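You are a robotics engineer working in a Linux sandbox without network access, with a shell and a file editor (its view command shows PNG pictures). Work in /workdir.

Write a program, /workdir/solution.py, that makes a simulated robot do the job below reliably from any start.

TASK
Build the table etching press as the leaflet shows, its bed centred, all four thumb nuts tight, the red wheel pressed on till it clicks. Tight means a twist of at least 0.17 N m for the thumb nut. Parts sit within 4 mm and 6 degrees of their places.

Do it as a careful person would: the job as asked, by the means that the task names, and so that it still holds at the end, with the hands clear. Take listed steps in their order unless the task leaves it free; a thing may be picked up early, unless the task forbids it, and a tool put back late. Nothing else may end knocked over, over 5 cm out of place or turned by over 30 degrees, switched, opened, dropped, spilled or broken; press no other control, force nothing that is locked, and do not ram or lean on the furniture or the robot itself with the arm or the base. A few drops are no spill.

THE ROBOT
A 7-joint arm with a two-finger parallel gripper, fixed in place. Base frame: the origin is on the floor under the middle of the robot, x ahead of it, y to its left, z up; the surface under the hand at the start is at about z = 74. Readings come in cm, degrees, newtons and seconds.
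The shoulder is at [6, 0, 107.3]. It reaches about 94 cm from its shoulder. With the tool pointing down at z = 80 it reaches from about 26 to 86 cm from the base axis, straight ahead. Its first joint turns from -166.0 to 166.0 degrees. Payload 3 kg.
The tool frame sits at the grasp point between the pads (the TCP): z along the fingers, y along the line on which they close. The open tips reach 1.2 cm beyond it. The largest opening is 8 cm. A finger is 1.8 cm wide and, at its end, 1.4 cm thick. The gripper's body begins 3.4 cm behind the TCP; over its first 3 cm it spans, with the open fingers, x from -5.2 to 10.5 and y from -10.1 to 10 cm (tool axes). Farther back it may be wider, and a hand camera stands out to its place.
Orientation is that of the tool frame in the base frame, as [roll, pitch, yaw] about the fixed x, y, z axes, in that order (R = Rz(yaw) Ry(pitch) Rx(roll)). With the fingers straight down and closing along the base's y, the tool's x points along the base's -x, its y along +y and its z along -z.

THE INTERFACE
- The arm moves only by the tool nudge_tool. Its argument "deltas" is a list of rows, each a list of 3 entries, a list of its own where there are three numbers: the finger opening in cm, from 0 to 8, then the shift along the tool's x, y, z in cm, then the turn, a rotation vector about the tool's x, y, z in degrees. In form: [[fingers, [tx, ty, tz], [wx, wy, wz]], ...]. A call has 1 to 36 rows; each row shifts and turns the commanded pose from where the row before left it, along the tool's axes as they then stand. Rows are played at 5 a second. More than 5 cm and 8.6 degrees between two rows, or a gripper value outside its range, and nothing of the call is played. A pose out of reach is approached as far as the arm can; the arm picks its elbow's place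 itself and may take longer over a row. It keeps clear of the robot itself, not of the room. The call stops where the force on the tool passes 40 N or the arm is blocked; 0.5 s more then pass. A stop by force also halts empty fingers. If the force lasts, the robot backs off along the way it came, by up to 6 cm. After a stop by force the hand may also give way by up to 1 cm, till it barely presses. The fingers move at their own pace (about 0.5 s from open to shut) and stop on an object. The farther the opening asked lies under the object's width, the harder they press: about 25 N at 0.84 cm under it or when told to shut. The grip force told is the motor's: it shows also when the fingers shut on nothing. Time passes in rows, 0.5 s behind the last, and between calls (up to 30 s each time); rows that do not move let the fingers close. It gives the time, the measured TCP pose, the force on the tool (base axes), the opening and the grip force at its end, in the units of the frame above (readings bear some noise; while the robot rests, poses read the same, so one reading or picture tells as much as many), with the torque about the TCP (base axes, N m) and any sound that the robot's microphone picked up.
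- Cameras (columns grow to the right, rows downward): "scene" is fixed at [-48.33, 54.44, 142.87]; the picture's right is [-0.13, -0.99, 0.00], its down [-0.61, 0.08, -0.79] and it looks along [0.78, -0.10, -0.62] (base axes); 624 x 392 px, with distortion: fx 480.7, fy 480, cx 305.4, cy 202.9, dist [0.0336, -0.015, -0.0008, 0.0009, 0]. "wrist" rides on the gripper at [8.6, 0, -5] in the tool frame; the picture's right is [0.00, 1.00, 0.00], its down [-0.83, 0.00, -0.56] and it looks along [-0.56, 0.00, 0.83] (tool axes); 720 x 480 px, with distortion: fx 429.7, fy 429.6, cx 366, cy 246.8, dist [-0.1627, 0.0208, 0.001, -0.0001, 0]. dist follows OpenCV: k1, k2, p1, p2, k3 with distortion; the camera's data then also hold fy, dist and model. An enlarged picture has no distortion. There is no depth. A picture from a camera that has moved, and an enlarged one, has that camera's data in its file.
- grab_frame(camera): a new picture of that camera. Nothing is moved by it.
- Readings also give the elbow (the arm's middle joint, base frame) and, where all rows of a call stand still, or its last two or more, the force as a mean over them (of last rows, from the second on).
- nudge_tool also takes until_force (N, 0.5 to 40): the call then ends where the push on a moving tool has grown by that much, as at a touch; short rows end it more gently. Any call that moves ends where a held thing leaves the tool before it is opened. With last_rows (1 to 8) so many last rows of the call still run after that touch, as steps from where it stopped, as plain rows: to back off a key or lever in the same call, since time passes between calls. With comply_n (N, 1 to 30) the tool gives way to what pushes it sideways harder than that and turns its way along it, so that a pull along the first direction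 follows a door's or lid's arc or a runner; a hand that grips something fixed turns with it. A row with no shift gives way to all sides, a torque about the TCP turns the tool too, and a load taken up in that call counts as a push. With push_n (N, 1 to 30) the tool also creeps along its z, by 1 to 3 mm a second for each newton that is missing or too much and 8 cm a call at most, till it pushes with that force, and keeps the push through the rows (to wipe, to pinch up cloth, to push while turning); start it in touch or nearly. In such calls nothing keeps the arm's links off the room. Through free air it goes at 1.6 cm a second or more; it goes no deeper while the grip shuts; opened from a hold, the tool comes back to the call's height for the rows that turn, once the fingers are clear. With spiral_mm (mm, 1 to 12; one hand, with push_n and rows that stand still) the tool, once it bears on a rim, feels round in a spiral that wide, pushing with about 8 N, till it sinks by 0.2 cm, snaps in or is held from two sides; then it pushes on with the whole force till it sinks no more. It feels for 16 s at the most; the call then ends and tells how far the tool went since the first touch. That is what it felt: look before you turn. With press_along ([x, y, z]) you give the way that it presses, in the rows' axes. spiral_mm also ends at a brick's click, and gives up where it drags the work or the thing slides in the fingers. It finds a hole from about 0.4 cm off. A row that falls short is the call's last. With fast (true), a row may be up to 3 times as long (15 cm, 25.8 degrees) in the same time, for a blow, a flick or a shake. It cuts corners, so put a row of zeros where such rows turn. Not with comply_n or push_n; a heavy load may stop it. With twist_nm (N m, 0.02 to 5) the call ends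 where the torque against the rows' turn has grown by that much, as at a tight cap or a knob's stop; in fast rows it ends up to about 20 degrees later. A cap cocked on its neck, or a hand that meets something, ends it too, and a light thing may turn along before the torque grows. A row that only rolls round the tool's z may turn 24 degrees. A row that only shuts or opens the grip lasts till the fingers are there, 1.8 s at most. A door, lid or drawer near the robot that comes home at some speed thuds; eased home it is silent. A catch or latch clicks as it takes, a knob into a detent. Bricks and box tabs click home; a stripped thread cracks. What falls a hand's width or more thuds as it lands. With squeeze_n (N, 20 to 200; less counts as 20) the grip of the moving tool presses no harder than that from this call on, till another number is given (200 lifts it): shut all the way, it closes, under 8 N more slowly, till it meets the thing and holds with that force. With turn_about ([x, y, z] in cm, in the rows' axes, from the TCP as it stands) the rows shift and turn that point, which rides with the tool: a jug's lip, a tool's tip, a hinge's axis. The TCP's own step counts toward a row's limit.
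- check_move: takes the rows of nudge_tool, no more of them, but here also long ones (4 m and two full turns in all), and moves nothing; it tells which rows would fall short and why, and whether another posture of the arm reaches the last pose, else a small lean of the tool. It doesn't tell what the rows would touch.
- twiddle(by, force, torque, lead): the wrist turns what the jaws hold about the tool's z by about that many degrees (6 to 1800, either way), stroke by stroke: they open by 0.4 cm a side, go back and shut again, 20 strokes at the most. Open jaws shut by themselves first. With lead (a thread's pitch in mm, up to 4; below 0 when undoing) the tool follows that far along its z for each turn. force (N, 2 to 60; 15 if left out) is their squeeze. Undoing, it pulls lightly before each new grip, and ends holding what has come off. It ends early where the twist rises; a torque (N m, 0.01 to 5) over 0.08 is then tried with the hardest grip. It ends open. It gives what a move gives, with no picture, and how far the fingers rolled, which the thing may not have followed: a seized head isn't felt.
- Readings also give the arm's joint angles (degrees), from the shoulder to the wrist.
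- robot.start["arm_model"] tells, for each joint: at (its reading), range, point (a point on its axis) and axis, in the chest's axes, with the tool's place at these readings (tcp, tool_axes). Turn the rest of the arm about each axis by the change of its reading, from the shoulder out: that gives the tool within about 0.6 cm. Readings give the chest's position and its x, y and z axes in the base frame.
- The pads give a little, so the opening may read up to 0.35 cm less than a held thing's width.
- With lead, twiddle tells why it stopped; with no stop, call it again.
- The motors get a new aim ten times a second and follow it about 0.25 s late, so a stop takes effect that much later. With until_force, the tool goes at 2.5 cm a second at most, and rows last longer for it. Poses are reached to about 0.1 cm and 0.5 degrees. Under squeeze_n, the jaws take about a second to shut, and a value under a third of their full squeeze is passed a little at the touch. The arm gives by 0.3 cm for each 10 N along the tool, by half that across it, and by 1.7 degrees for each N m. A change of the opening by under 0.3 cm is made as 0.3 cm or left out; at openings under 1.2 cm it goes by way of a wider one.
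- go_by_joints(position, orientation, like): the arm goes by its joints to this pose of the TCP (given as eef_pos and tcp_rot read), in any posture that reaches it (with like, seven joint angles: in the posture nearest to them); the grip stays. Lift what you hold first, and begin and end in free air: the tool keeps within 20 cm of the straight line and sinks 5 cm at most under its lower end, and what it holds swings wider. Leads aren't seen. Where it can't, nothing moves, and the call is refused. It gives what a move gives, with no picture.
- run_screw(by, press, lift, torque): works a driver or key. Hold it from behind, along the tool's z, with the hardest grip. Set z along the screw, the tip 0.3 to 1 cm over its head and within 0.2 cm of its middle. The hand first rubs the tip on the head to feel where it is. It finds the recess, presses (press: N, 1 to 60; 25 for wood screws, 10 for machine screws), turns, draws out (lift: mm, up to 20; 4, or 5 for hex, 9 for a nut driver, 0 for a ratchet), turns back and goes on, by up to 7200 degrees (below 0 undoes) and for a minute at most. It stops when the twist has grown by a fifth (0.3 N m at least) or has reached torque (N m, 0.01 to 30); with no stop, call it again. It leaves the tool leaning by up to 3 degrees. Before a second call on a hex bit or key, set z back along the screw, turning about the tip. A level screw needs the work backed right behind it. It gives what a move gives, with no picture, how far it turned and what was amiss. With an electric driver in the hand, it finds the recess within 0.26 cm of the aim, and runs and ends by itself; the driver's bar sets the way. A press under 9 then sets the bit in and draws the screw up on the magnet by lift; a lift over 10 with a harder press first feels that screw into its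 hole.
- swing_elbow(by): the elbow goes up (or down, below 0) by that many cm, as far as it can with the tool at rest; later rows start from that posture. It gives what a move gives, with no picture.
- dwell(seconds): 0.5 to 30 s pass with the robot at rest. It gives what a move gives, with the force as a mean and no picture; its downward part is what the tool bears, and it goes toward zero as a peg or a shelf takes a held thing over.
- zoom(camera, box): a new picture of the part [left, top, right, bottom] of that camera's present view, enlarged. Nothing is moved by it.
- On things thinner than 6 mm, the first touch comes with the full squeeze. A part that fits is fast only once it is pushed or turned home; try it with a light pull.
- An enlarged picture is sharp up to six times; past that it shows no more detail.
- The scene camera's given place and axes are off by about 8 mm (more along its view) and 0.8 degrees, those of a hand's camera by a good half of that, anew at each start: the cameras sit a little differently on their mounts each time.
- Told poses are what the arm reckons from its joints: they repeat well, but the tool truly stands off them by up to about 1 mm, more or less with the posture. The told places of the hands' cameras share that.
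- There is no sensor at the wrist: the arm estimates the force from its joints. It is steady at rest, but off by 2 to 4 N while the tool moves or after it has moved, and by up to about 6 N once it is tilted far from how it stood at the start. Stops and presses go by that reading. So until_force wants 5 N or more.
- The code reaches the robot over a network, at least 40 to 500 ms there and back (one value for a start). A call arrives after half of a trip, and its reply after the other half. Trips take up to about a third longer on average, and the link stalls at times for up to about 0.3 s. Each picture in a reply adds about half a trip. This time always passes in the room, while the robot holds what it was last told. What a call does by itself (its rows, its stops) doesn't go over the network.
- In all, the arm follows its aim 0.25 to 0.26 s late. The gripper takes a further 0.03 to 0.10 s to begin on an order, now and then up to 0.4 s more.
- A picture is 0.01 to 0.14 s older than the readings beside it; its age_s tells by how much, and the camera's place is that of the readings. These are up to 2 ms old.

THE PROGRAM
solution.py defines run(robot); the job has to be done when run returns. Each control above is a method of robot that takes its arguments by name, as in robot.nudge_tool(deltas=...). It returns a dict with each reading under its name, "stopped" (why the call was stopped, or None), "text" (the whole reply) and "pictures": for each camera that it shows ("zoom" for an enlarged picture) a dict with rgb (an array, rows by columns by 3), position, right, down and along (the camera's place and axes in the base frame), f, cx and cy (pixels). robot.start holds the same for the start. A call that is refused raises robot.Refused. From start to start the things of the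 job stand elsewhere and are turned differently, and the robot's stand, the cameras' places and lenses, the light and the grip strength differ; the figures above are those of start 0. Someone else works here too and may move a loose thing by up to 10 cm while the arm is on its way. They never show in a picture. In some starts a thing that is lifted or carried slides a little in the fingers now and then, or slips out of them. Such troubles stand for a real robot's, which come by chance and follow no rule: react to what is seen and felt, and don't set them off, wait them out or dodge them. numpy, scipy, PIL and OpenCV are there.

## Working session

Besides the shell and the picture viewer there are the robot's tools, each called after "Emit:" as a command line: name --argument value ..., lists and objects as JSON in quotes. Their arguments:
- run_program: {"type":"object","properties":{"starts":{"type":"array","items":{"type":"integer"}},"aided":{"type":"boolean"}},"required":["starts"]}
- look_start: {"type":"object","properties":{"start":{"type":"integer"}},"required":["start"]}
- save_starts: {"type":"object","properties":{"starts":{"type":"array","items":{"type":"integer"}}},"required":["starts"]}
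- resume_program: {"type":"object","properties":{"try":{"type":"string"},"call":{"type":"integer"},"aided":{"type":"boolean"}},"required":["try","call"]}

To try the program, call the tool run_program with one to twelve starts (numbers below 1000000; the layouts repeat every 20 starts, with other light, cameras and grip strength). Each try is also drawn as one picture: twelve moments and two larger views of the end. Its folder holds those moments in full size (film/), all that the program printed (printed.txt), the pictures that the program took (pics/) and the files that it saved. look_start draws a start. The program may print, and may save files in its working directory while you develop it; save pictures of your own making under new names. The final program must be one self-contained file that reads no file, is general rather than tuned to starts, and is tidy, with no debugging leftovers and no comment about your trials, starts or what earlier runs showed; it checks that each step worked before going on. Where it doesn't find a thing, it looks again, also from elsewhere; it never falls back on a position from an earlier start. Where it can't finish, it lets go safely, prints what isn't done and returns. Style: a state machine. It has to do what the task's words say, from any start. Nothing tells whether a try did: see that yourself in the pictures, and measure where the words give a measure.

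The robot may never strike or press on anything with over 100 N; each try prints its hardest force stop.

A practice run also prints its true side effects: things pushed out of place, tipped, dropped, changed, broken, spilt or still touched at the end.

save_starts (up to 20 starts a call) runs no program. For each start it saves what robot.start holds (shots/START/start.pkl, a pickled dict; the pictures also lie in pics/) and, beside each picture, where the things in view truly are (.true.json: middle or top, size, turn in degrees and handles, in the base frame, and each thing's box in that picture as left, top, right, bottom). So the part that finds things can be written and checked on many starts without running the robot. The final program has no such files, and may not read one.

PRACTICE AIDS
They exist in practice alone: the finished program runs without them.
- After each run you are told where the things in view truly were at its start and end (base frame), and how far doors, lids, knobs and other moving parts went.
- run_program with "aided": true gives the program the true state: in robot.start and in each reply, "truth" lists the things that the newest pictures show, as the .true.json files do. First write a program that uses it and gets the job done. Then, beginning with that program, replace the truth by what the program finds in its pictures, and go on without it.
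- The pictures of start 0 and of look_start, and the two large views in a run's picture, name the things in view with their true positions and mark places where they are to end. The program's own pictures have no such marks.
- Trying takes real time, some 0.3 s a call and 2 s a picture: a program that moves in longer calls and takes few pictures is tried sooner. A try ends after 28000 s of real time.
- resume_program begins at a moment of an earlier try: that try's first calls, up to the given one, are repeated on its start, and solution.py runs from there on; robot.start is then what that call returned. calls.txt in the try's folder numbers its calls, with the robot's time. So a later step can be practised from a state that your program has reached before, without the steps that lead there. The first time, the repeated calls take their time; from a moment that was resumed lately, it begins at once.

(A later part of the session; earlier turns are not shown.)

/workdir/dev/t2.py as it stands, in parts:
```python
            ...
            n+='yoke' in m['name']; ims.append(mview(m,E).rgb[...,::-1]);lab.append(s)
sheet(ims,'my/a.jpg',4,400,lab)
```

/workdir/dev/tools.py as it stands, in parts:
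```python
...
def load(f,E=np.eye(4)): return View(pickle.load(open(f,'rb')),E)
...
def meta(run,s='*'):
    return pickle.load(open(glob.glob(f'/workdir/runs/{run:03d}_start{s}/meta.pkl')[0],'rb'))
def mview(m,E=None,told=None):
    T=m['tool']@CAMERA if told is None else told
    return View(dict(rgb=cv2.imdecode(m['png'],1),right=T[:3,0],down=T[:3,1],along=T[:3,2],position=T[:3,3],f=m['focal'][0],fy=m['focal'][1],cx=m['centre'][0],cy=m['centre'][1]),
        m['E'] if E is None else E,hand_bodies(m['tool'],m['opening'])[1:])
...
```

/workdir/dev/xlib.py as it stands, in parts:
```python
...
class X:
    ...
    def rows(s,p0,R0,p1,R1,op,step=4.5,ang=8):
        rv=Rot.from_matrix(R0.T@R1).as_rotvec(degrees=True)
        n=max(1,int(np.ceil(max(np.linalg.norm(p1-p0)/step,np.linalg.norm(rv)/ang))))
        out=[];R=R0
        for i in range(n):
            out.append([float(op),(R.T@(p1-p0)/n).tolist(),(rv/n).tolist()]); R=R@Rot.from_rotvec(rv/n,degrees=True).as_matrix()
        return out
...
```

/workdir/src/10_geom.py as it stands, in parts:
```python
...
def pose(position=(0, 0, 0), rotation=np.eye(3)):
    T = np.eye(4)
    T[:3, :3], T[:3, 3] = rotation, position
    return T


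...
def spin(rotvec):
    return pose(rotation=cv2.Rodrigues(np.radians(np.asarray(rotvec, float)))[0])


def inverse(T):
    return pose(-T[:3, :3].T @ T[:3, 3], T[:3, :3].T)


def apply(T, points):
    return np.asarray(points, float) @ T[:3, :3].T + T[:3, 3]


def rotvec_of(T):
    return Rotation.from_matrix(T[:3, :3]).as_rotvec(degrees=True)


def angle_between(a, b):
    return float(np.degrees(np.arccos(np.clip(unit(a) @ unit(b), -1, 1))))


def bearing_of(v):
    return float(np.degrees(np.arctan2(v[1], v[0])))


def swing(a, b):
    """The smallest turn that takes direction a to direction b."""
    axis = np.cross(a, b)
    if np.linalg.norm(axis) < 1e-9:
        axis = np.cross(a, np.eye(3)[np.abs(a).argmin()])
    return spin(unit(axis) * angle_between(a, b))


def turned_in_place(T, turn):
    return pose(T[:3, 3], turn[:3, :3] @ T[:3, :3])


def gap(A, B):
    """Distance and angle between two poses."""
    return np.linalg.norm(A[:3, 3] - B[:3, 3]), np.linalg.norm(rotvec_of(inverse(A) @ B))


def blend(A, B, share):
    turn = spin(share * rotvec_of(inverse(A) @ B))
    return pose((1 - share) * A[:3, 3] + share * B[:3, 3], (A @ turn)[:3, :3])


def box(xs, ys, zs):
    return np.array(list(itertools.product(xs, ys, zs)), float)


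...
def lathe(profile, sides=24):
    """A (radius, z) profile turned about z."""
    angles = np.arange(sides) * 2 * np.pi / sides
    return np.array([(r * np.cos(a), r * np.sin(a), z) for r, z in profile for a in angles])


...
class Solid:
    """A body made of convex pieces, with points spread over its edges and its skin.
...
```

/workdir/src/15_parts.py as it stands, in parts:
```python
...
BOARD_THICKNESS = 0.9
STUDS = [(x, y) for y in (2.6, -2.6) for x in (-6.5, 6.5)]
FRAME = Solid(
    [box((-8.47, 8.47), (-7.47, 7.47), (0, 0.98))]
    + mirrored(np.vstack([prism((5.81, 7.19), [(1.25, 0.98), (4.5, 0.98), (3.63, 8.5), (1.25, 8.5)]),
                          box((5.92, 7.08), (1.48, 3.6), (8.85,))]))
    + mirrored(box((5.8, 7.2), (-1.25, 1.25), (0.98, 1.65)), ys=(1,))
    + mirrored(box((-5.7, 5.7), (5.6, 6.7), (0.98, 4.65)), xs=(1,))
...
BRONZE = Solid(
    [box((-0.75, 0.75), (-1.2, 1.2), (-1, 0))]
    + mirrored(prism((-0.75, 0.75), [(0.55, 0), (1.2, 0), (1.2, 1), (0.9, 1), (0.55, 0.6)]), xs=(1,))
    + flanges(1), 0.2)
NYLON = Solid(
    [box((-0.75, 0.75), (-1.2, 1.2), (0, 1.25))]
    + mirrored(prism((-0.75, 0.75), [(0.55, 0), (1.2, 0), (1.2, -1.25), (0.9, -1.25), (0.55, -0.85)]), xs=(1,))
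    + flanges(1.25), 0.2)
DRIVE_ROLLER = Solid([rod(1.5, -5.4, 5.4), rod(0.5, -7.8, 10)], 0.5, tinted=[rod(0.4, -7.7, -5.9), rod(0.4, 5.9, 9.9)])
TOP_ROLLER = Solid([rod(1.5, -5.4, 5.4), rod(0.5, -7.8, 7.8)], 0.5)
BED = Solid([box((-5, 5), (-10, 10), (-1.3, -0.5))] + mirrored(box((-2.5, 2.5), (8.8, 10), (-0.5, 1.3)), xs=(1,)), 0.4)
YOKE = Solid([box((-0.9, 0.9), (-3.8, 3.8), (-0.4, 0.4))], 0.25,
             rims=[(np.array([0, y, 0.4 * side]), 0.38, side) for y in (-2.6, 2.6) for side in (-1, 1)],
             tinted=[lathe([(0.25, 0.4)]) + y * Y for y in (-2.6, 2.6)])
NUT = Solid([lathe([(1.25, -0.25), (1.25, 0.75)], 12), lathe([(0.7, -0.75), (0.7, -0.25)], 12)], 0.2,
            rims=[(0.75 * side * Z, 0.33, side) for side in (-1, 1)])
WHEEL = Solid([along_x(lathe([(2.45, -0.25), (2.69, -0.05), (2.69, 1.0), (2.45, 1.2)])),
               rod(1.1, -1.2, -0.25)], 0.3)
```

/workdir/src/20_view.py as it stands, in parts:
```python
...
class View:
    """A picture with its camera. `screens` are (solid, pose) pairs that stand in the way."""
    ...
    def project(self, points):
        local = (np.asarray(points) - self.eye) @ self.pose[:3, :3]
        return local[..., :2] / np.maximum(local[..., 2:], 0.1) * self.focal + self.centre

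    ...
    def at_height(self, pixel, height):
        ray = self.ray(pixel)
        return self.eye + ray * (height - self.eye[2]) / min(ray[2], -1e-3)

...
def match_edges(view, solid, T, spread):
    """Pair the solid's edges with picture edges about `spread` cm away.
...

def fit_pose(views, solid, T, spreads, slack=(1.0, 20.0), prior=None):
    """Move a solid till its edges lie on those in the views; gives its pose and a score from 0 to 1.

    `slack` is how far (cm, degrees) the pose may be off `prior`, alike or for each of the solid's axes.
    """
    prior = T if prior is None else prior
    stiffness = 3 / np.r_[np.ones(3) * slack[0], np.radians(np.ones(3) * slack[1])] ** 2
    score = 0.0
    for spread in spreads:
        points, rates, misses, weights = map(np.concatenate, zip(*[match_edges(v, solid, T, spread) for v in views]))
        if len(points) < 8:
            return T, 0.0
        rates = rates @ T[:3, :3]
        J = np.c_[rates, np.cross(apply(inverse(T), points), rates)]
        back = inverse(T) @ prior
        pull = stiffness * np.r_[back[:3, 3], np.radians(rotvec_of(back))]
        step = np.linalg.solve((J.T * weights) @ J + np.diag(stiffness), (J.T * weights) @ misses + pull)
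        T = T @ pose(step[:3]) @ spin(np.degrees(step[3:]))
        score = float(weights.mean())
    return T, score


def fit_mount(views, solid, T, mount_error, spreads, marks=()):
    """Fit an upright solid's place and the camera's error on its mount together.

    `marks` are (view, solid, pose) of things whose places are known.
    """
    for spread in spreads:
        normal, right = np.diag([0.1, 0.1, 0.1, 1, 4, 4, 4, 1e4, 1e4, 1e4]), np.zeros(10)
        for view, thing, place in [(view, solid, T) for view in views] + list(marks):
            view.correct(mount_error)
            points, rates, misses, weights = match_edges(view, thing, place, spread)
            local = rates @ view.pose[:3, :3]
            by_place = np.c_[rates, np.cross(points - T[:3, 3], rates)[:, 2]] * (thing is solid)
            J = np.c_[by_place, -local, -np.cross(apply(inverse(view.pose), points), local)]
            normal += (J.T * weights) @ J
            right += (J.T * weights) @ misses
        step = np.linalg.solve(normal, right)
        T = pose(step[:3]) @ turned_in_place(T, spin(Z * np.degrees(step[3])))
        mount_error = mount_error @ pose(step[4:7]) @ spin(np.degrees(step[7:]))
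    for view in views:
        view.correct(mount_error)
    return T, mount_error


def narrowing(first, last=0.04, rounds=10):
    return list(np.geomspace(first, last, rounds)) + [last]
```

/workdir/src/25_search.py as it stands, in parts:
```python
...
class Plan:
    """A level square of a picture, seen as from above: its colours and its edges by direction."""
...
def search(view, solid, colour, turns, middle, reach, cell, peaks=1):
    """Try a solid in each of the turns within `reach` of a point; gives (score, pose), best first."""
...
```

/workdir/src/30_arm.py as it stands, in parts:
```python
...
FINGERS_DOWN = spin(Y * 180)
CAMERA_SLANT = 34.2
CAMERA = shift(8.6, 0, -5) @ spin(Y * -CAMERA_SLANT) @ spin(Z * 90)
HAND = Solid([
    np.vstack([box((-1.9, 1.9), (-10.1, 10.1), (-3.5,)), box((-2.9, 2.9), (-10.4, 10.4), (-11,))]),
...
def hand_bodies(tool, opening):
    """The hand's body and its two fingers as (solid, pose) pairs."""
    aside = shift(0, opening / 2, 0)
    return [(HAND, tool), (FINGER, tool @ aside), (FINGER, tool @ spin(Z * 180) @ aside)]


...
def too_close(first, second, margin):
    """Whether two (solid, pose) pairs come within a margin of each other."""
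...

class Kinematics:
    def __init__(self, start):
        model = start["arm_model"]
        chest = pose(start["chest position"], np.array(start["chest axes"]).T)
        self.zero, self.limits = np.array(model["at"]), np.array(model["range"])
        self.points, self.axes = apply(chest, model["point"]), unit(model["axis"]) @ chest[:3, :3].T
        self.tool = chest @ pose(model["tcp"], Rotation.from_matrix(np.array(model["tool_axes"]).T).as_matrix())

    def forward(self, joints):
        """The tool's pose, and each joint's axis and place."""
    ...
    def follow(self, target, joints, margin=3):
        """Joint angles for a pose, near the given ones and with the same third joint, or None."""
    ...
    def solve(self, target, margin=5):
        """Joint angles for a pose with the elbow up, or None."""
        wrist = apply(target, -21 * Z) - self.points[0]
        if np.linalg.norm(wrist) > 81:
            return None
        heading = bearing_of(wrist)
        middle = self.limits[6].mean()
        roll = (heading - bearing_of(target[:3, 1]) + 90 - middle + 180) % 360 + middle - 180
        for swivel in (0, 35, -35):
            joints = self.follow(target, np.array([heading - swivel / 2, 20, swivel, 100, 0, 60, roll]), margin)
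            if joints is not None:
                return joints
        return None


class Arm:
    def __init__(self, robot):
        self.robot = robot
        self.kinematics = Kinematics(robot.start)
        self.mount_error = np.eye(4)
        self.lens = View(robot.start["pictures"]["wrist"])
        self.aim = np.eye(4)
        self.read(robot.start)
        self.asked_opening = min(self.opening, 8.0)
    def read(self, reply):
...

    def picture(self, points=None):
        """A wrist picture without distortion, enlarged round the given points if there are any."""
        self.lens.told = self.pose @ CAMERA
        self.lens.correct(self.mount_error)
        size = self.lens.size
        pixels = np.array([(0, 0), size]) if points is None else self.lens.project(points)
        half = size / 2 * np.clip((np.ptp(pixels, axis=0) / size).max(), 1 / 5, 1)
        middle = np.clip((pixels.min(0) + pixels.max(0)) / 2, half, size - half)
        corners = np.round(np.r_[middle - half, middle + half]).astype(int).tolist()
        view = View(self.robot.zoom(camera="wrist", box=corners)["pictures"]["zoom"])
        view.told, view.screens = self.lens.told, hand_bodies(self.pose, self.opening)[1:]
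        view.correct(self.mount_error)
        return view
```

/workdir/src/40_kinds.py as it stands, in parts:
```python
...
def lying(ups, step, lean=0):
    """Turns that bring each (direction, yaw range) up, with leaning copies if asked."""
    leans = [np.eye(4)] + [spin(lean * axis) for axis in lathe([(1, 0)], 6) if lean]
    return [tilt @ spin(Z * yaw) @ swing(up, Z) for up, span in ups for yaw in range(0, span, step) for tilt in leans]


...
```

```bash
cd /workdir && sed -i 's/\[(Z, 180), (X, 180)\], 6/[(Z, 180)], 4/' src/40_kinds.py && sed -i 's/KINDS\[1::4\]/KINDS[5:6]/' dev/t4.py && for th in 0.15 0.07; do sed -i -E "s/\(xx \+ yy \+ [0-9.]+ \*\* 2\)/(xx + yy + $th ** 2)/" src/25_search.py; (python3 dev/t4.py 0 2 3 4 6 > my/o1.txt &  python3 dev/t4.py 7 9 12 14 18 > my/o2.txt; wait); cat my/o1.txt my/o2.txt | sort -k2,2 -s; done
```

```text
0 yoke 0.79* 0.65[-23,-0,1] 0.64[-21,-6,1] 0.59[-18,7,1] 0.57[-45,7,1] 0.57[-24,6,1] 0.9s
2 yoke 0.70* 0.59[-21,-5,1] 0.59[-22,7,1] 0.57[15,-8,1] 0.56[15,-2,1] 0.54[33,-15,1] 0.9s
3 yoke 0.75* 0.70* 0.64[-21,-6,1] 0.59[47,3,1] 0.58[15,-7,1] 0.58[40,8,1] 0.9s
4 yoke 0.77* 0.63[-24,-0,1] 0.61[-21,-6,1] 0.58[-19,7,1] 0.58[-24,6,1] 0.56[15,-8,1] 0.9s
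6 yoke 0.72* 0.61[-22,7,1] 0.59[-24,-0,1] 0.58[-21,-6,1] 0.57[25,-16,1] 0.55[15,-8,1] 0.9s
7 yoke 0.69* 0.60[-22,7,1] 0.59[-21,-5,1] 0.57[15,-2,1] 0.55[15,-7,1] 0.54[-44,11,1] 0.9s
9 yoke 0.68* 0.61[-22,7,1] 0.61[-22,-0,1] 0.57[15,-8,1] 0.56[17,-14,1] 0.56[-21,-6,1] 0.9s
12 yoke 0.68* 0.59[15,-8,1] 0.59[-21,-6,1] 0.57[-23,6,1] 0.57[-48,9,1] 0.56[15,-3,1] 0.9s
14 yoke 0.68* 0.59[-19,7,1] 0.58[-24,-0,1] 0.58[14,-2,1] 0.57[-48,9,1] 0.56[-45,7,1] 0.9s
18 yoke 0.73* 0.64[-21,-6,1] 0.62[-23,-0,1] 0.60[-18,7,1] 0.57[-24,6,1] 0.56[47,3,1] 1.0s
0 yoke 0.84* 0.71[-23,-0,1] 0.68[-21,-6,1] 0.64[-45,7,1] 0.64[-18,7,1] 0.63[-44,14,1] 0.9s
2 yoke 0.77* 0.65[-21,-5,1] 0.64[-22,7,1] 0.64[-22,-0,1] 0.63[15,-8,1] 0.62[-42,8,1] 0.9s
3 yoke 0.80* 0.74* 0.69[-21,-6,1] 0.66[-22,-1,1] 0.65[40,8,1] 0.64[47,3,1] 0.9s
4 yoke 0.82* 0.70[-22,-1,1] 0.67[-21,-6,1] 0.64[-19,7,1] 0.63[-24,6,1] 0.61[-42,7,1] 0.9s
6 yoke 0.78* 0.66[-22,-0,1] 0.65[-21,-6,1] 0.65[-22,7,1] 0.62[-44,13,1] 0.61[-43,8,1] 0.9s
7 yoke 0.77* 0.66[-21,-5,1] 0.66[-24,6,1] 0.63[-18,7,1] 0.63[-44,11,1] 0.63[15,-2,1] 0.9s
9 yoke 0.75* 0.68[-22,-0,1] 0.65[-19,7,1] 0.64[-24,6,1] 0.62[-21,-6,1] 0.62[15,-8,1] 0.9s
12 yoke 0.75* 0.66[-21,-6,1] 0.65[-23,6,1] 0.64[-48,9,1] 0.64[-39,10,1] 0.63[15,-8,1] 0.9s
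14 yoke 0.76* 0.65[-19,6,1] 0.64[-24,-0,1] 0.64[-24,6,1] 0.63[-21,-6,1] 0.63[14,-2,1] 0.9s
18 yoke 0.79* 0.70[-21,-6,1] 0.67[-23,-0,1] 0.66[-18,7,1] 0.63[-24,6,1] 0.63[-40,10,1] 0.9s
```

```bash
cd /workdir && sed -i -E "s/\(xx \+ yy \+ [0-9.]+ \*\* 2\)/(xx + yy + 0.1 ** 2)/" src/25_search.py && python3 - <<'EOF'
exec(open('/workdir/dev/tools.py').read())
FE=pickle.load(open('dev/FE.pkl','rb'))
s=0;run,F,E=FE[s]; A=meta(run,s)
V={m['name']:mview(m,E) for m in A if m['name'][:4]=='surv'}
k=KINDS[5]
for sc,T in search(V['survey0'],k.solid,k.colour,lying(k.ups,4),apply(F,(-24,-14,1.3)),10,.2,2)[:4]+search(V['survey0'],k.solid,k.colour,lying(k.ups,4),apply(F,(-20,-5,1.3)),10,.2,2)[:4]:
    print(sc,apply(inverse(F),T[:3,3]),too_close((k.solid,T),(FRAME,F),0))
EOF
```

```text
0.8172870874404907 [-26.545  -4.949   1.3  ] False
0.762204647064209 [-26.545  -4.949   1.3  ] False
0.6843184232711792 [-23.434  -0.424   1.3  ] False
0.6758952140808105 [-26.545  -4.949   1.3  ] False
0.7834782600402832 [-26.505  -5.      1.3  ] False
0.7788667678833008 [-26.505  -5.      1.3  ] False
0.7639309167861938 [-16.606  -5.      1.3  ] False
0.7432295083999634 [-16.464  -4.859   1.3  ] False
```

```bash
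cd /workdir && python3 - <<'EOF'
exec(open('/workdir/dev/tools.py').read())
FE=pickle.load(open('dev/FE.pkl','rb'))
s=0;run,F,E=FE[s]; A=meta(run,s)
def plan(name,c,half,n=0):
    m=[m for m in A if name in m['name']][n]; m=dict(m,tool=inverse(F)@m['tool']); v=mview(m,E)
    cell=half/300; P=Plan(v,c,300,cell); im=P.rgb[...,::-1].copy()
    for x in range(int(c[0]-half)+1,int(c[0]+half)+1):
        p=int(300+(x-c[0])/cell); cv2.line(im,(p,0),(p,600),(255,255,0) if x%5==0 else (120,120,0),1); cv2.putText(im,str(x),(p-10,12+12*(x%2)),0,.35,(0,0,255))
    for y in range(int(c[1]-half)+1,int(c[1]+half)+1):
        p=int(300+(y-c[1])/cell); cv2.line(im,(0,p),(600,p),(255,255,0) if y%5==0 else (120,120,0),1); cv2.putText(im,str(y),(0,p+3),0,.35,(0,0,255))
    return cv2.addWeighted(im,.6,P.rgb[...,::-1].copy(),.4,0)
cv2.imwrite('my/a.jpg',np.vstack([np.hstack([plan('yoke',(-21.5,-4,.9),9),plan('survey1',(-21.5,3,1),9)]),np.hstack([plan('survey2',(19,-4,.9),11),plan('wheel',(11,-12,.9),6)])]))
EOF
```

```text
(no output)
```

View /workdir/my/a.jpg

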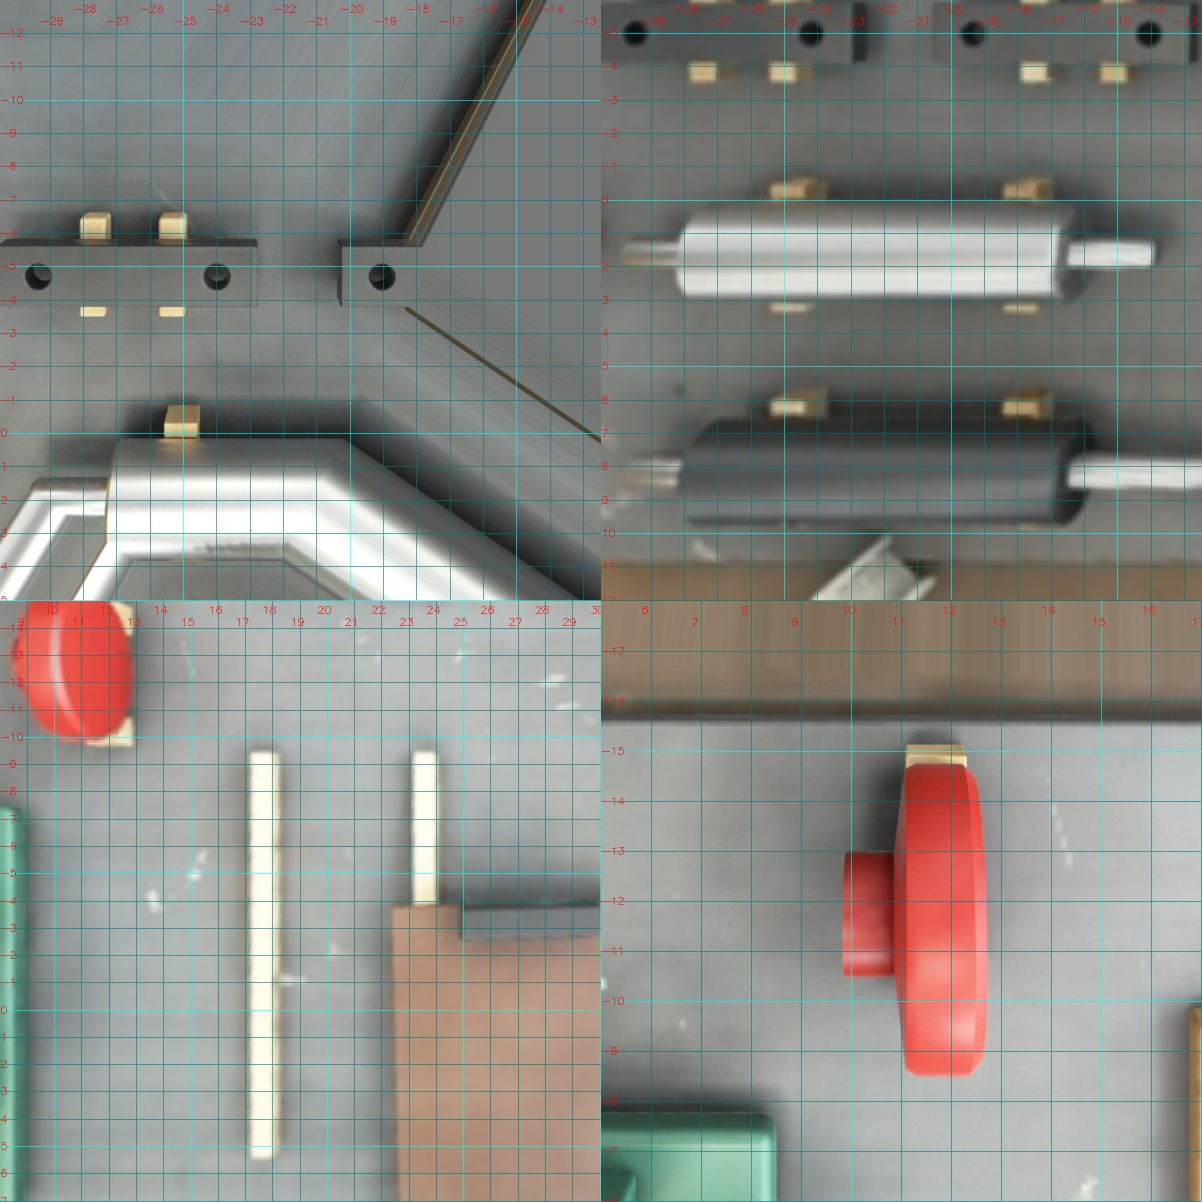

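```bash
cd /workdir && python3 - <<'EOF'
p='src/15_parts.py'; s=open(p).read()
s=s.replace('''STUDS = [''','''BENCH = Solid([box((-80, 80), (-25, 60), (-6, -BOARD_THICKNESS))], 40)
BOARD = Solid([box((-32, 32), (-15.5, 11.5), (-BOARD_THICKNESS, 0))], 20)
CHOCKS = Solid(
    [box((x - 0.4, x + 0.4), (-6.5, -3.5), (0, 0.9)) for x in (-27.7, -25.3, -17.7, -15.3)]
    + [box((x - 0.5, x + 0.5), (y - 0.25, y + 0.25), (0, 1.1)) for x in (-25, -18) for y in (-0.15, 3.35, 6.25, 9.75)]
    + [box((x - 0.5, x + 0.5), (-9.5, 5.5), (0, 0.9)) for x in (17.7, 23.7)]
    + [box((11.1, 12.3), (y - 0.25, y + 0.25), (0, 1.1)) for y in (-14.9, -9.9)], 0.4)
STUDS = [''')
s=s.replace('''NUT = Solid([lathe([(1.25, -0.25), (1.25, 0.75)], 12), lathe([(0.7, -0.75), (0.7, -0.25)], 12)], 0.2,
''','''NUT = Solid([apply(spin(Z * 15), lathe([(radius, -0.25), (radius, end)], 12))
             for radius, end in ((1.25, 0.75), (0.7, -0.75))], 0.2,
''')
open(p,'w').write(s)

p='src/20_view.py'; s=open(p).read()
i=s.index('def fit_pose'); j=s.index('def fit_mount')
s=s[:i]+'''def fit_pose(views, solid, T, spreads, slack=(1.0, 30.0), axes=np.eye(3)):
    """Move a solid till its edges lie on those in the views; gives its pose and a score from 0 to 1.

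    `slack` is how far (cm, degrees) it may well have to go, alike or for each of the `axes`.
    """
    first = T
    stiffness = 3 / np.r_[np.ones(3) * slack[0], np.radians(np.ones(3) * slack[1])] ** 2
    score = 0.0
    for spread in spreads:
        points, rates, misses, weights = map(np.concatenate, zip(*[match_edges(v, solid, T, spread) for v in views]))
        if len(points) < 8:
            return T, 0.0
        J = np.c_[rates @ axes, np.cross(points - T[:3, 3], rates) @ axes]
        back = np.r_[(first - T)[:3, 3] @ axes, np.radians(rotvec_of(first @ inverse(T))) @ axes]
        step = np.linalg.solve((J.T * weights) @ J + np.diag(stiffness), (J.T * weights) @ misses + stiffness * back)
        T = pose(axes @ step[:3]) @ turned_in_place(T, spin(np.degrees(axes @ step[3:])))
        score = float(weights.mean())
    return T, score


def likeness(view, solid, T):
    """From 0 to 1: how much of the solid's edges in view the picture bears out."""
    weights = match_edges(view, solid, T, 0.06)[3]
    return weights.sum() / max(len(weights), 12)


def evidence(views, solid, T):
    """Edges that the pictures bear out count for a pose, those that they lack against it."""
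    return sum((match_edges(view, solid, T, 0.05)[3] - 0.4).sum() for view in views)


'''+s[j:]
open(p,'w').write(s)

p='src/30_arm.py'; s=open(p).read()
i=s.index('class Kinematics:')
s=s.replace('''    def __init__(self, start):
        model = start["arm_model"]
        chest = pose(start["chest position"], np.array(start["chest axes"]).T)
''','''    def __init__(self, start, origin):
        model = start["arm_model"]
        chest = inverse(origin) @ pose(start["chest position"], np.array(start["chest axes"]).T)
        self.ahead = bearing_of(chest[:3, 0])
''')
s=s.replace('''        for swivel in (0, 35, -35):
            joints = self.follow(target, np.array([heading - swivel / 2, 20,''','''        waist = (heading - self.ahead + 180) % 360 - 180
        for swivel in (0, 35, -35):
            joints = self.follow(target, np.array([waist - swivel / 2, 20,''')
i=s.index('class Arm:')
s=s[:i]+'''class Trouble(Exception):
    """A step did not go as planned."""


class Arm:
    """The robot's controls, with all poses in the axes of `origin`."""

    def __init__(self, robot):
        self.robot = robot
        self.reply = robot.start
        self.asked_opening = min(robot.start["opening"], 8.0)
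        self.mount_error = np.eye(4)
        self.lens = View(robot.start["pictures"]["wrist"])
        self.origin = self.aim = np.eye(4)
        self.move_origin(np.eye(4))

    def move_origin(self, origin):
        self.origin = self.origin @ origin
        self.aim = inverse(origin) @ self.aim
        self.kinematics = Kinematics(self.robot.start, self.origin)
        self.read(self.reply)

    def read(self, reply):
        """Take in a reply; gives why its call was stopped, or None."""
        self.reply = reply
        turn = Rotation.from_euler("xyz", reply["tcp_rot"], degrees=True).as_matrix()
        self.pose = inverse(self.origin) @ pose(reply["eef_pos"], turn)
        self.joints = np.array(reply["joint angles"], float)
        self.force = np.array(reply["ft_force"], float) @ self.origin[:3, :3]
        self.opening = reply["opening"]
        distance, angle = gap(self.aim, self.pose)
        if reply["stopped"] or distance > 0.4 or angle > 1.5:
            self.aim = self.pose
        return reply["stopped"]

    def rows_to(self, target, step):
        distance, angle = gap(self.aim, target)
        count = int(max(distance / step, angle / min(8.3, 4 * step))) + 1
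        path = [blend(self.aim, target, k / count) for k in range(count + 1)]
        self.aim = target
        changes = [inverse(a) @ b for a, b in zip(path, path[1:])]
        return [[self.asked_opening, c[:3, 3].tolist(), rotvec_of(c).tolist()] for c in changes]

    def still_rows(self, count):
        return [[self.asked_opening, [0, 0, 0], [0, 0, 0]]] * count

    def play(self, rows, **options):
        for first in range(0, len(rows), 36):
            reply = self.robot.nudge_tool(deltas=rows[first:first + 36], **options)
            if reply["stopped"]:
                break
        return self.read(reply)

    def move(self, target, step=3.0, **options):
        return self.play(self.rows_to(target, step), **options)

    def move_freely(self, target, step=3.0):
        if self.move(target, step):
            raise Trouble(f"a move was stopped: {self.reply['stopped']}")

    def set_fingers(self, opening):
        self.asked_opening = float(np.clip(opening, 0, 8))
        self.play(self.still_rows(3))

    def raised(self, tool, load=()):
        """The pose above `tool` at which the hand and its load (points in its axes) clear the press."""
        points = np.vstack([apply(T, solid.corners) for solid, T in hand_bodies(np.eye(4), 8)] + list(load))
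        return pose(Z * max(0, CLEAR_HEIGHT - apply(tool, points)[:, 2].min())) @ tool

    def travel(self, target, load=()):
        """Go up, across by the joints in short legs, and down again."""
        start, end = self.raised(self.aim, load), self.raised(target, load)
        if gap(start, self.aim)[0] > 0.3:
            self.move_freely(start)
        first, last = self.joints, self.kinematics.solve(end)
        if last is None:
            raise Trouble("a pose is out of reach")
        legs = int(gap(start, end)[0] / 25) + 1
        for share in np.arange(1, legs + 1) / legs:
            joints = first + share * (last - first)
            place = blend(start, end, share)[:3, 3]
            self.aim = end if share == 1 else self.raised(pose(place, self.kinematics.forward(joints)[0][:3, :3]), load)
            told = self.origin @ self.aim
            angles = Rotation.from_matrix(told[:3, :3]).as_euler("xyz", degrees=True)
            if self.read(self.robot.go_by_joints(
                    position=told[:3, 3].tolist(), orientation=angles.tolist(), like=joints.tolist())):
                raise Trouble(f"a move was stopped: {self.reply['stopped']}")
        if gap(self.aim, target)[0] > 0.05:
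            self.move_freely(target)

'''+s[s.index('    def picture('):]
s=s.replace('CAMERA_SLANT = 34.2\n','CAMERA_SLANT = 34.2\nCLEAR_HEIGHT = 13.0\n')
open(p,'w').write(s)
EOF
cat > src/40_kinds.py <<'EOF'
# ---------------------------------------------------------------------------
# The kinds of parts: how each may lie, how it is gripped and where it goes
# ---------------------------------------------------------------------------

@dataclass(eq=False)
class Grip:
    tool: np.ndarray
    width: float
    cost: float


def grips(closing, width, pads, leans, cost=0.0, back=0.0):
    """Grips that close along a part's x or y, with the pads' middle at each of `pads`, less `back`
    along the fingers. The hand comes from above, leaning about the closing line by each of `leans`."""
    upright = pose(rotation=np.array([np.cross(closing, -Z), closing, -Z]).T)
    return [Grip(pose(pad) @ spin(closing * lean) @ upright @ spin(Z * flip) @ pose(-(PAD_MIDDLE + back) * Z),
                 width, cost)
            for pad in pads for lean in leans for flip in (0, 180)]


def bearing_grips(height):
    return (grips(X, 2.06, [(0, 1.3, height)], ALL_ROUND)
            + grips(X, 2.06, [(0, 1.3, 0), (0, 1.3, -height)], ALL_ROUND, cost=0.6)
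            + grips(Y, 3.38, [(0.7, 0, 0)], ALL_ROUND, cost=1.0))


def turns_about(axis, count):
    return [spin(axis * 360 * k / count) for k in range(count)]


@dataclass(eq=False)
class Kind:
    name: str
    solid: Solid
    colour: Callable
    seats: list          # where the parts of this kind end up
    ups: list            # (direction that may point up as it lies, range of yaws that differ)
    symmetries: list
    grips: list
    hover: float         # how far from its seat it is still clear of the press
    slide: float = 0.3   # how far it may slide home by itself where the hand cannot follow
    round: bool = False  # turned about its x

    @property
    def small(self):
        return self.solid.radius < 3.5

    def lying(self, fine):
        """The turns in which it may be found."""
        step = (15 if fine else 30) if self.small else 4
        leans = [np.eye(4)] + [spin(22 * axis) for axis in lathe([(1, 0)], 6) if fine and self.small]
        return [lean @ spin(Z * yaw) @ swing(up, Z)
                for up, span in self.ups for yaw in range(0, span, step) for lean in leans]

    def settled(self, T):
        """The same pose; for a round part, the one with its z as far up as may be."""
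        up = T[2, :3]
        return T @ spin(X * -np.degrees(np.arctan2(up[1], up[2]))) if self.round else T


ALL_ROUND = range(0, 360, 10)
BEARING_UPS = [(Z, 180), (-Z, 180), (X, 360), (Y, 360)]
SIDES = (-6.5, 6.5)
BRONZE_BEARINGS = Kind("bronze bearing", BRONZE, brassy, [(x, 0, 2.65) for x in SIDES], BEARING_UPS,
                       turns_about(Z, 2), bearing_grips(0.6), hover=7.8, slide=4.6)
DARK_ROLLER = Kind("dark roller", DRIVE_ROLLER, white, [(0, 0, 3.15)], [(Z, 360)], [np.eye(4)],
                   grips(Y, 3.0, [(x, 0, 0) for x in (-1.3, 1.3)], (0, -10, 10)), hover=7.0, round=True)
PRESS_BED = Kind("bed", BED, brown, [(0, 0, 5.95)], [(Z, 180)], turns_about(Z, 2),
                 grips(Y, 1.2, [(0, -9.4, 0.6)], (0,)), hover=7.0)
BRIGHT_ROLLER = Kind("bright roller", TOP_ROLLER, white, [(0, 0, 6.95)], [(Z, 180)], turns_about(Z, 2),
                     grips(Y, 3.0, [(0, 0, 0)], (0, -10, 10)), hover=3.2, round=True)
NYLON_BEARINGS = Kind("nylon bearing", NYLON, white, [(x, 0, 7.45) for x in SIDES], BEARING_UPS,
                      turns_about(Z, 2), bearing_grips(0.95), hover=3.3, slide=1.4)
YOKES = Kind("yoke", YOKE, dark, [(x, 0, 9.25) for x in SIDES], [(Z, 180)],
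             turns_about(Z, 2) + [spin(X * 180), spin(Y * 180)], grips(X, 1.8, [(0, 0, 0.68)], (0,)), hover=2.7)
THUMB_NUTS = Kind("thumb nut", NUT, gleaming, [(x, y, 10.4) for x, y in STUDS], [(Z, 30), (-Z, 30), (X, 360)],
                  turns_about(Z, 12), grips(X, 2.415, [(0, 0, 0.25)], range(0, 181, 10), back=0.35), hover=1.9)
RED_WHEEL = Kind("wheel", WHEEL, red, [(9.2, 0, 3.15)], [(Z, 360), (X, 1), (-X, 1)], turns_about(X, 12),
                 grips(Y, 5.38, [(0.48, 0, 0)], range(-90, 91, 10)), hover=2.8, round=True)
KINDS = [BRONZE_BEARINGS, DARK_ROLLER, PRESS_BED, BRIGHT_ROLLER, NYLON_BEARINGS, YOKES, THUMB_NUTS, RED_WHEEL]


@dataclass(eq=False)
class Part:
    kind: Kind
    pose: np.ndarray
    views: list
    seat: tuple = None

    @property
    def body(self):
        return self.kind.solid, self.pose

    @property
    def place(self):
        return self.pose[:3, 3]


def identify(views, kind, place, known=()):
    """The pose of a part near a place that best explains the views, and its likeness in the last one."""
    solid, guesses = kind.solid, list(known)
    for view in views[-2:]:
        chosen = []
        for _, T in search(view, solid, kind.colour, kind.lying(fine=True), place, 1.6, 0.1 if kind.small else 0.15):
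            if sum(angle_between(T[2, :3], other[2, :3]) < 45 for other in chosen) < 5:
                chosen.append(T)
            if len(chosen) == 14:
                break
        guesses += [fit_pose([view], solid, T, narrowing(0.25, 0.06, 6))[0] for T in chosen]
    fits = [fit_pose(views, solid, T, narrowing(0.25, 0.05, 6))[0] for T in guesses]
    best = max(fits, key=lambda T: evidence(views, solid, T))
    return kind.settled(best), likeness(views[-1], solid, best)


EOF
sed -i 's/^CLEAR_HEIGHT = 13.0/CLEAR_HEIGHT = 13.0\nPAD_MIDDLE = 0.3/' src/30_arm.py
cat > dev/t3.py <<'EOF'
exec(open('/workdir/dev/tools.py').read())
import time
FE=pickle.load(open('dev/FE.pkl','rb'))
ims=[];lab=[]
for s in map(int,sys.argv[1:]):
    run,F,E=FE[s]; A=meta(run,s); o=[]
    for m in A:
        k=[k for k in KINDS if k.name.split()[0] in m['name']]
        if not k: continue
        k=k[0]; v=mview(dict(m,tool=inverse(F)@m['tool']),E); t=time.time()
        tp=apply(inverse(F),m['target'])-(1.1*X if k is DARK_ROLLER else 0)
        p=v.at_height(v.project(tp),0.6 if k.solid.radius<2.5 else 1.6)
        T,sc=identify([v],k,p)
        tilt=angle_between(T[:3,2],Z); err=np.linalg.norm(T[:3,3]-tp)
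        oth=''
        if k.solid.radius<2.5:
            oth='/'.join('%s%.2f,%.0f'%(k2.name[0],r[1],evidence([v],k2.solid,r[0])) for k2 in (BRONZE_BEARINGS,NYLON_BEARINGS,THUMB_NUTS) if k2 is not k for r in [identify([v],k2,p)])
        bad=(abs(tilt-m['truth']['tilt'])>6 and not k.round) or err>.5
        o.append('%s %.2f,%.0f %s%s'%(k.name[:3],sc,evidence([v],k.solid,T),oth,' <<< tilt %.0f/%d err %.1f'%(tilt,m['truth']['tilt'],err) if bad else ''))
    print(s,' | '.join(o))
EOF
(python3 dev/t3.py 0 2 3 4 6 > my/o1.txt &  python3 dev/t3.py 7 9 12 14 18 > my/o2.txt; wait); cat my/o1.txt my/o2.txt
```

```text
0 bro 0.86,95 n0.50,12/t0.60,16 | bro 0.86,104 n0.53,16/t0.59,12 | nyl 0.88,84 b0.86,100/t0.69,22 | yok 0.82,60  | nyl 0.81,89 b0.75,69/t0.64,16 | bri 0.67,25  | dar 0.70,31  | yok 0.82,62  | whe 0.75,30  | thu 0.92,43 b0.44,2/n0.46,7 | bed 0.72,81  | thu 0.92,43 b0.36,-11/n0.38,-6 | thu 0.92,43 b0.35,-13/n0.25,-30 | thu 0.93,44 b0.36,-11/n0.21,-20
2 bro 0.82,92 n0.48,11/t0.61,16 | bro 0.86,105 n0.68,35/t0.60,16 | yok 0.85,66  | nyl 0.86,79 b0.82,80/t0.64,19 | bri 0.65,21  | dar 0.69,29  | yok 0.85,66  | nyl 0.87,112 b0.82,91/t0.51,5 | whe 0.59,18  | bed 0.63,44  | thu 0.69,17 b0.31,-15/n0.34,-18 <<< tilt 19/0 err 0.5 | thu 0.82,34 b0.27,-21/n0.24,-28 | thu 0.87,39 b0.45,2/n0.32,-20 | thu 0.73,27 b0.30,-18/n0.24,-18
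3 bro 0.87,105 n0.51,10/t0.61,16 | bro 0.88,109 n0.39,-10/t0.62,15 | yok 0.75,51  | bri 0.62,19  | dar 0.66,26  | nyl 0.80,82 b0.78,77/t0.65,21 | yok 0.74,50  | nyl 0.77,52 b0.88,54/t0.63,12 <<< tilt 71/16 err 0.2 | whe 0.73,29  | bed 0.67,52  | thu 0.91,42 b0.34,-14/n0.26,-18 | thu 0.88,39 b0.32,-16/n0.35,-13 | thu 0.84,36 b0.33,-17/n0.38,-6 | thu 0.86,38 b0.37,-11/n0.25,-24
4 bro 0.88,110 n0.88,89/t0.62,18 | nyl 0.78,57 b0.84,46/t0.72,27 <<< tilt 74/20 err 0.5 | bro 0.88,107 n0.79,52/t0.58,14 | yok 0.78,56  | bri 0.61,16  | dar 0.68,30  | yok 0.78,56  | nyl 0.70,73 b0.68,67/t0.56,7 | whe 0.68,26  | thu 0.92,43 b0.32,-9/n0.31,-20 | bed 0.66,51  | thu 0.92,43 b0.31,-16/n0.25,-17 | thu 0.83,35 b0.35,-12/n0.41,-1 | thu 0.86,38 b0.24,-19/n0.17,-23
6 bro 0.90,117 n0.74,55/t0.60,14 | nyl 0.80,86 b0.63,45/t0.54,10 | yok 0.81,60  | bro 0.87,111 n0.82,76/t0.63,17 | bri 0.59,13  | dar 0.62,21  | yok 0.80,58  | nyl 0.85,95 b0.82,88/t0.51,6 | whe 0.74,29  | thu 0.93,44 b0.35,-13/n0.37,-7 | bed 0.71,58  | thu 0.95,35 b0.37,-9/n0.31,-9 | thu 0.91,42 b0.35,-12/n0.18,-26 | thu 0.90,42 b0.35,-15/n0.26,-28
7 bro 0.87,108 n0.71,30/t0.66,20 | nyl 0.83,83 b0.81,86/t0.72,25 | bro 0.86,90 n0.56,14/t0.63,19 | yok 0.85,67  | bri 0.63,20  | dar 0.66,28  | yok 0.85,65  | nyl 0.72,56 b0.89,51/t0.73,27 <<< tilt 86/20 err 0.2 | whe 0.67,29  | thu 0.93,44 b0.41,-3/n0.36,-8 | bed 0.68,55  | thu 0.92,43 b0.42,-4/n0.20,-23 | thu 0.84,40 b0.44,6/n0.35,-12 | thu 0.86,41 b0.47,7/n0.25,-17
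9 nyl 0.81,70 b0.80,80/t0.65,19 | bro 0.86,94 n0.85,83/t0.57,13 | yok 0.69,37  <<< tilt 7/0 err 0.4 | bro 0.81,88 n0.74,48/t0.56,11 | bri 0.61,18  | dar 0.59,15  | yok 0.77,53  | nyl 0.69,61 b0.66,50/t0.59,16 | whe 0.63,20  | thu 0.63,16 b0.48,7/n0.47,7 <<< tilt 106/90 err 0.5 | bed 0.63,42  | thu 0.87,29 b0.31,-17/n0.41,-0 <<< tilt 18/0 err 0.5 | thu 0.88,39 b0.36,-12/n0.29,-22 | thu 0.89,40 b0.32,-19/n0.27,-24
12 bro 0.80,92 n0.66,33/t0.62,18 | yok 0.86,66  | bro 0.81,86 n0.60,32/t0.61,16 | bri 0.67,23  | dar 0.59,18  | yok 0.81,59  | nyl 0.80,80 b0.78,77/t0.60,16 | nyl 0.80,78 b0.76,76/t0.63,17 | whe 0.70,26  | thu 0.81,39 b0.49,9/n0.47,8 | bed 0.62,41  | thu 0.86,29 b0.34,-15/n0.29,-19 <<< tilt 21/0 err 0.6 | thu 0.84,27 b0.30,-21/n0.36,-12 <<< tilt 20/0 err 0.7 | thu 0.86,38 b0.40,-5/n0.35,-12
14 bro 0.85,101 n0.73,43/t0.61,15 | bro 0.84,100 n0.86,80/t0.57,11 | yok 0.87,68  | nyl 0.91,53 b0.90,56/t0.74,29 | bri 0.61,19  | dar 0.67,28  | yok 0.85,66  | nyl 0.80,89 b0.75,71/t0.65,19 | whe 0.73,31  | thu 0.86,29 b0.35,-11/n0.32,-10 <<< tilt 19/0 err 0.7 | bed 0.64,45  | thu 0.88,40 b0.32,-15/n0.27,-34 | thu 0.87,39 b0.35,-14/n0.12,-33 | thu 0.90,41 b0.43,3/n0.32,-26
18 nyl 0.75,61 b0.60,31/t0.56,13 | bro 0.87,104 n0.66,38/t0.55,11 | yok 0.82,61  | bro 0.86,100 n0.77,48/t0.60,14 | bri 0.62,18  | dar 0.59,17  | yok 0.80,59  | nyl 0.81,78 b0.78,83/t0.65,19 | whe 0.69,27  | bed 0.64,47  | thu 0.84,37 b0.31,-19/n0.17,-24 | thu 0.88,39 b0.35,-14/n0.35,-10 | thu 0.90,41 b0.36,-11/n0.28,-25 | thu 0.91,42 b0.39,-6/n0.30,-25
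```

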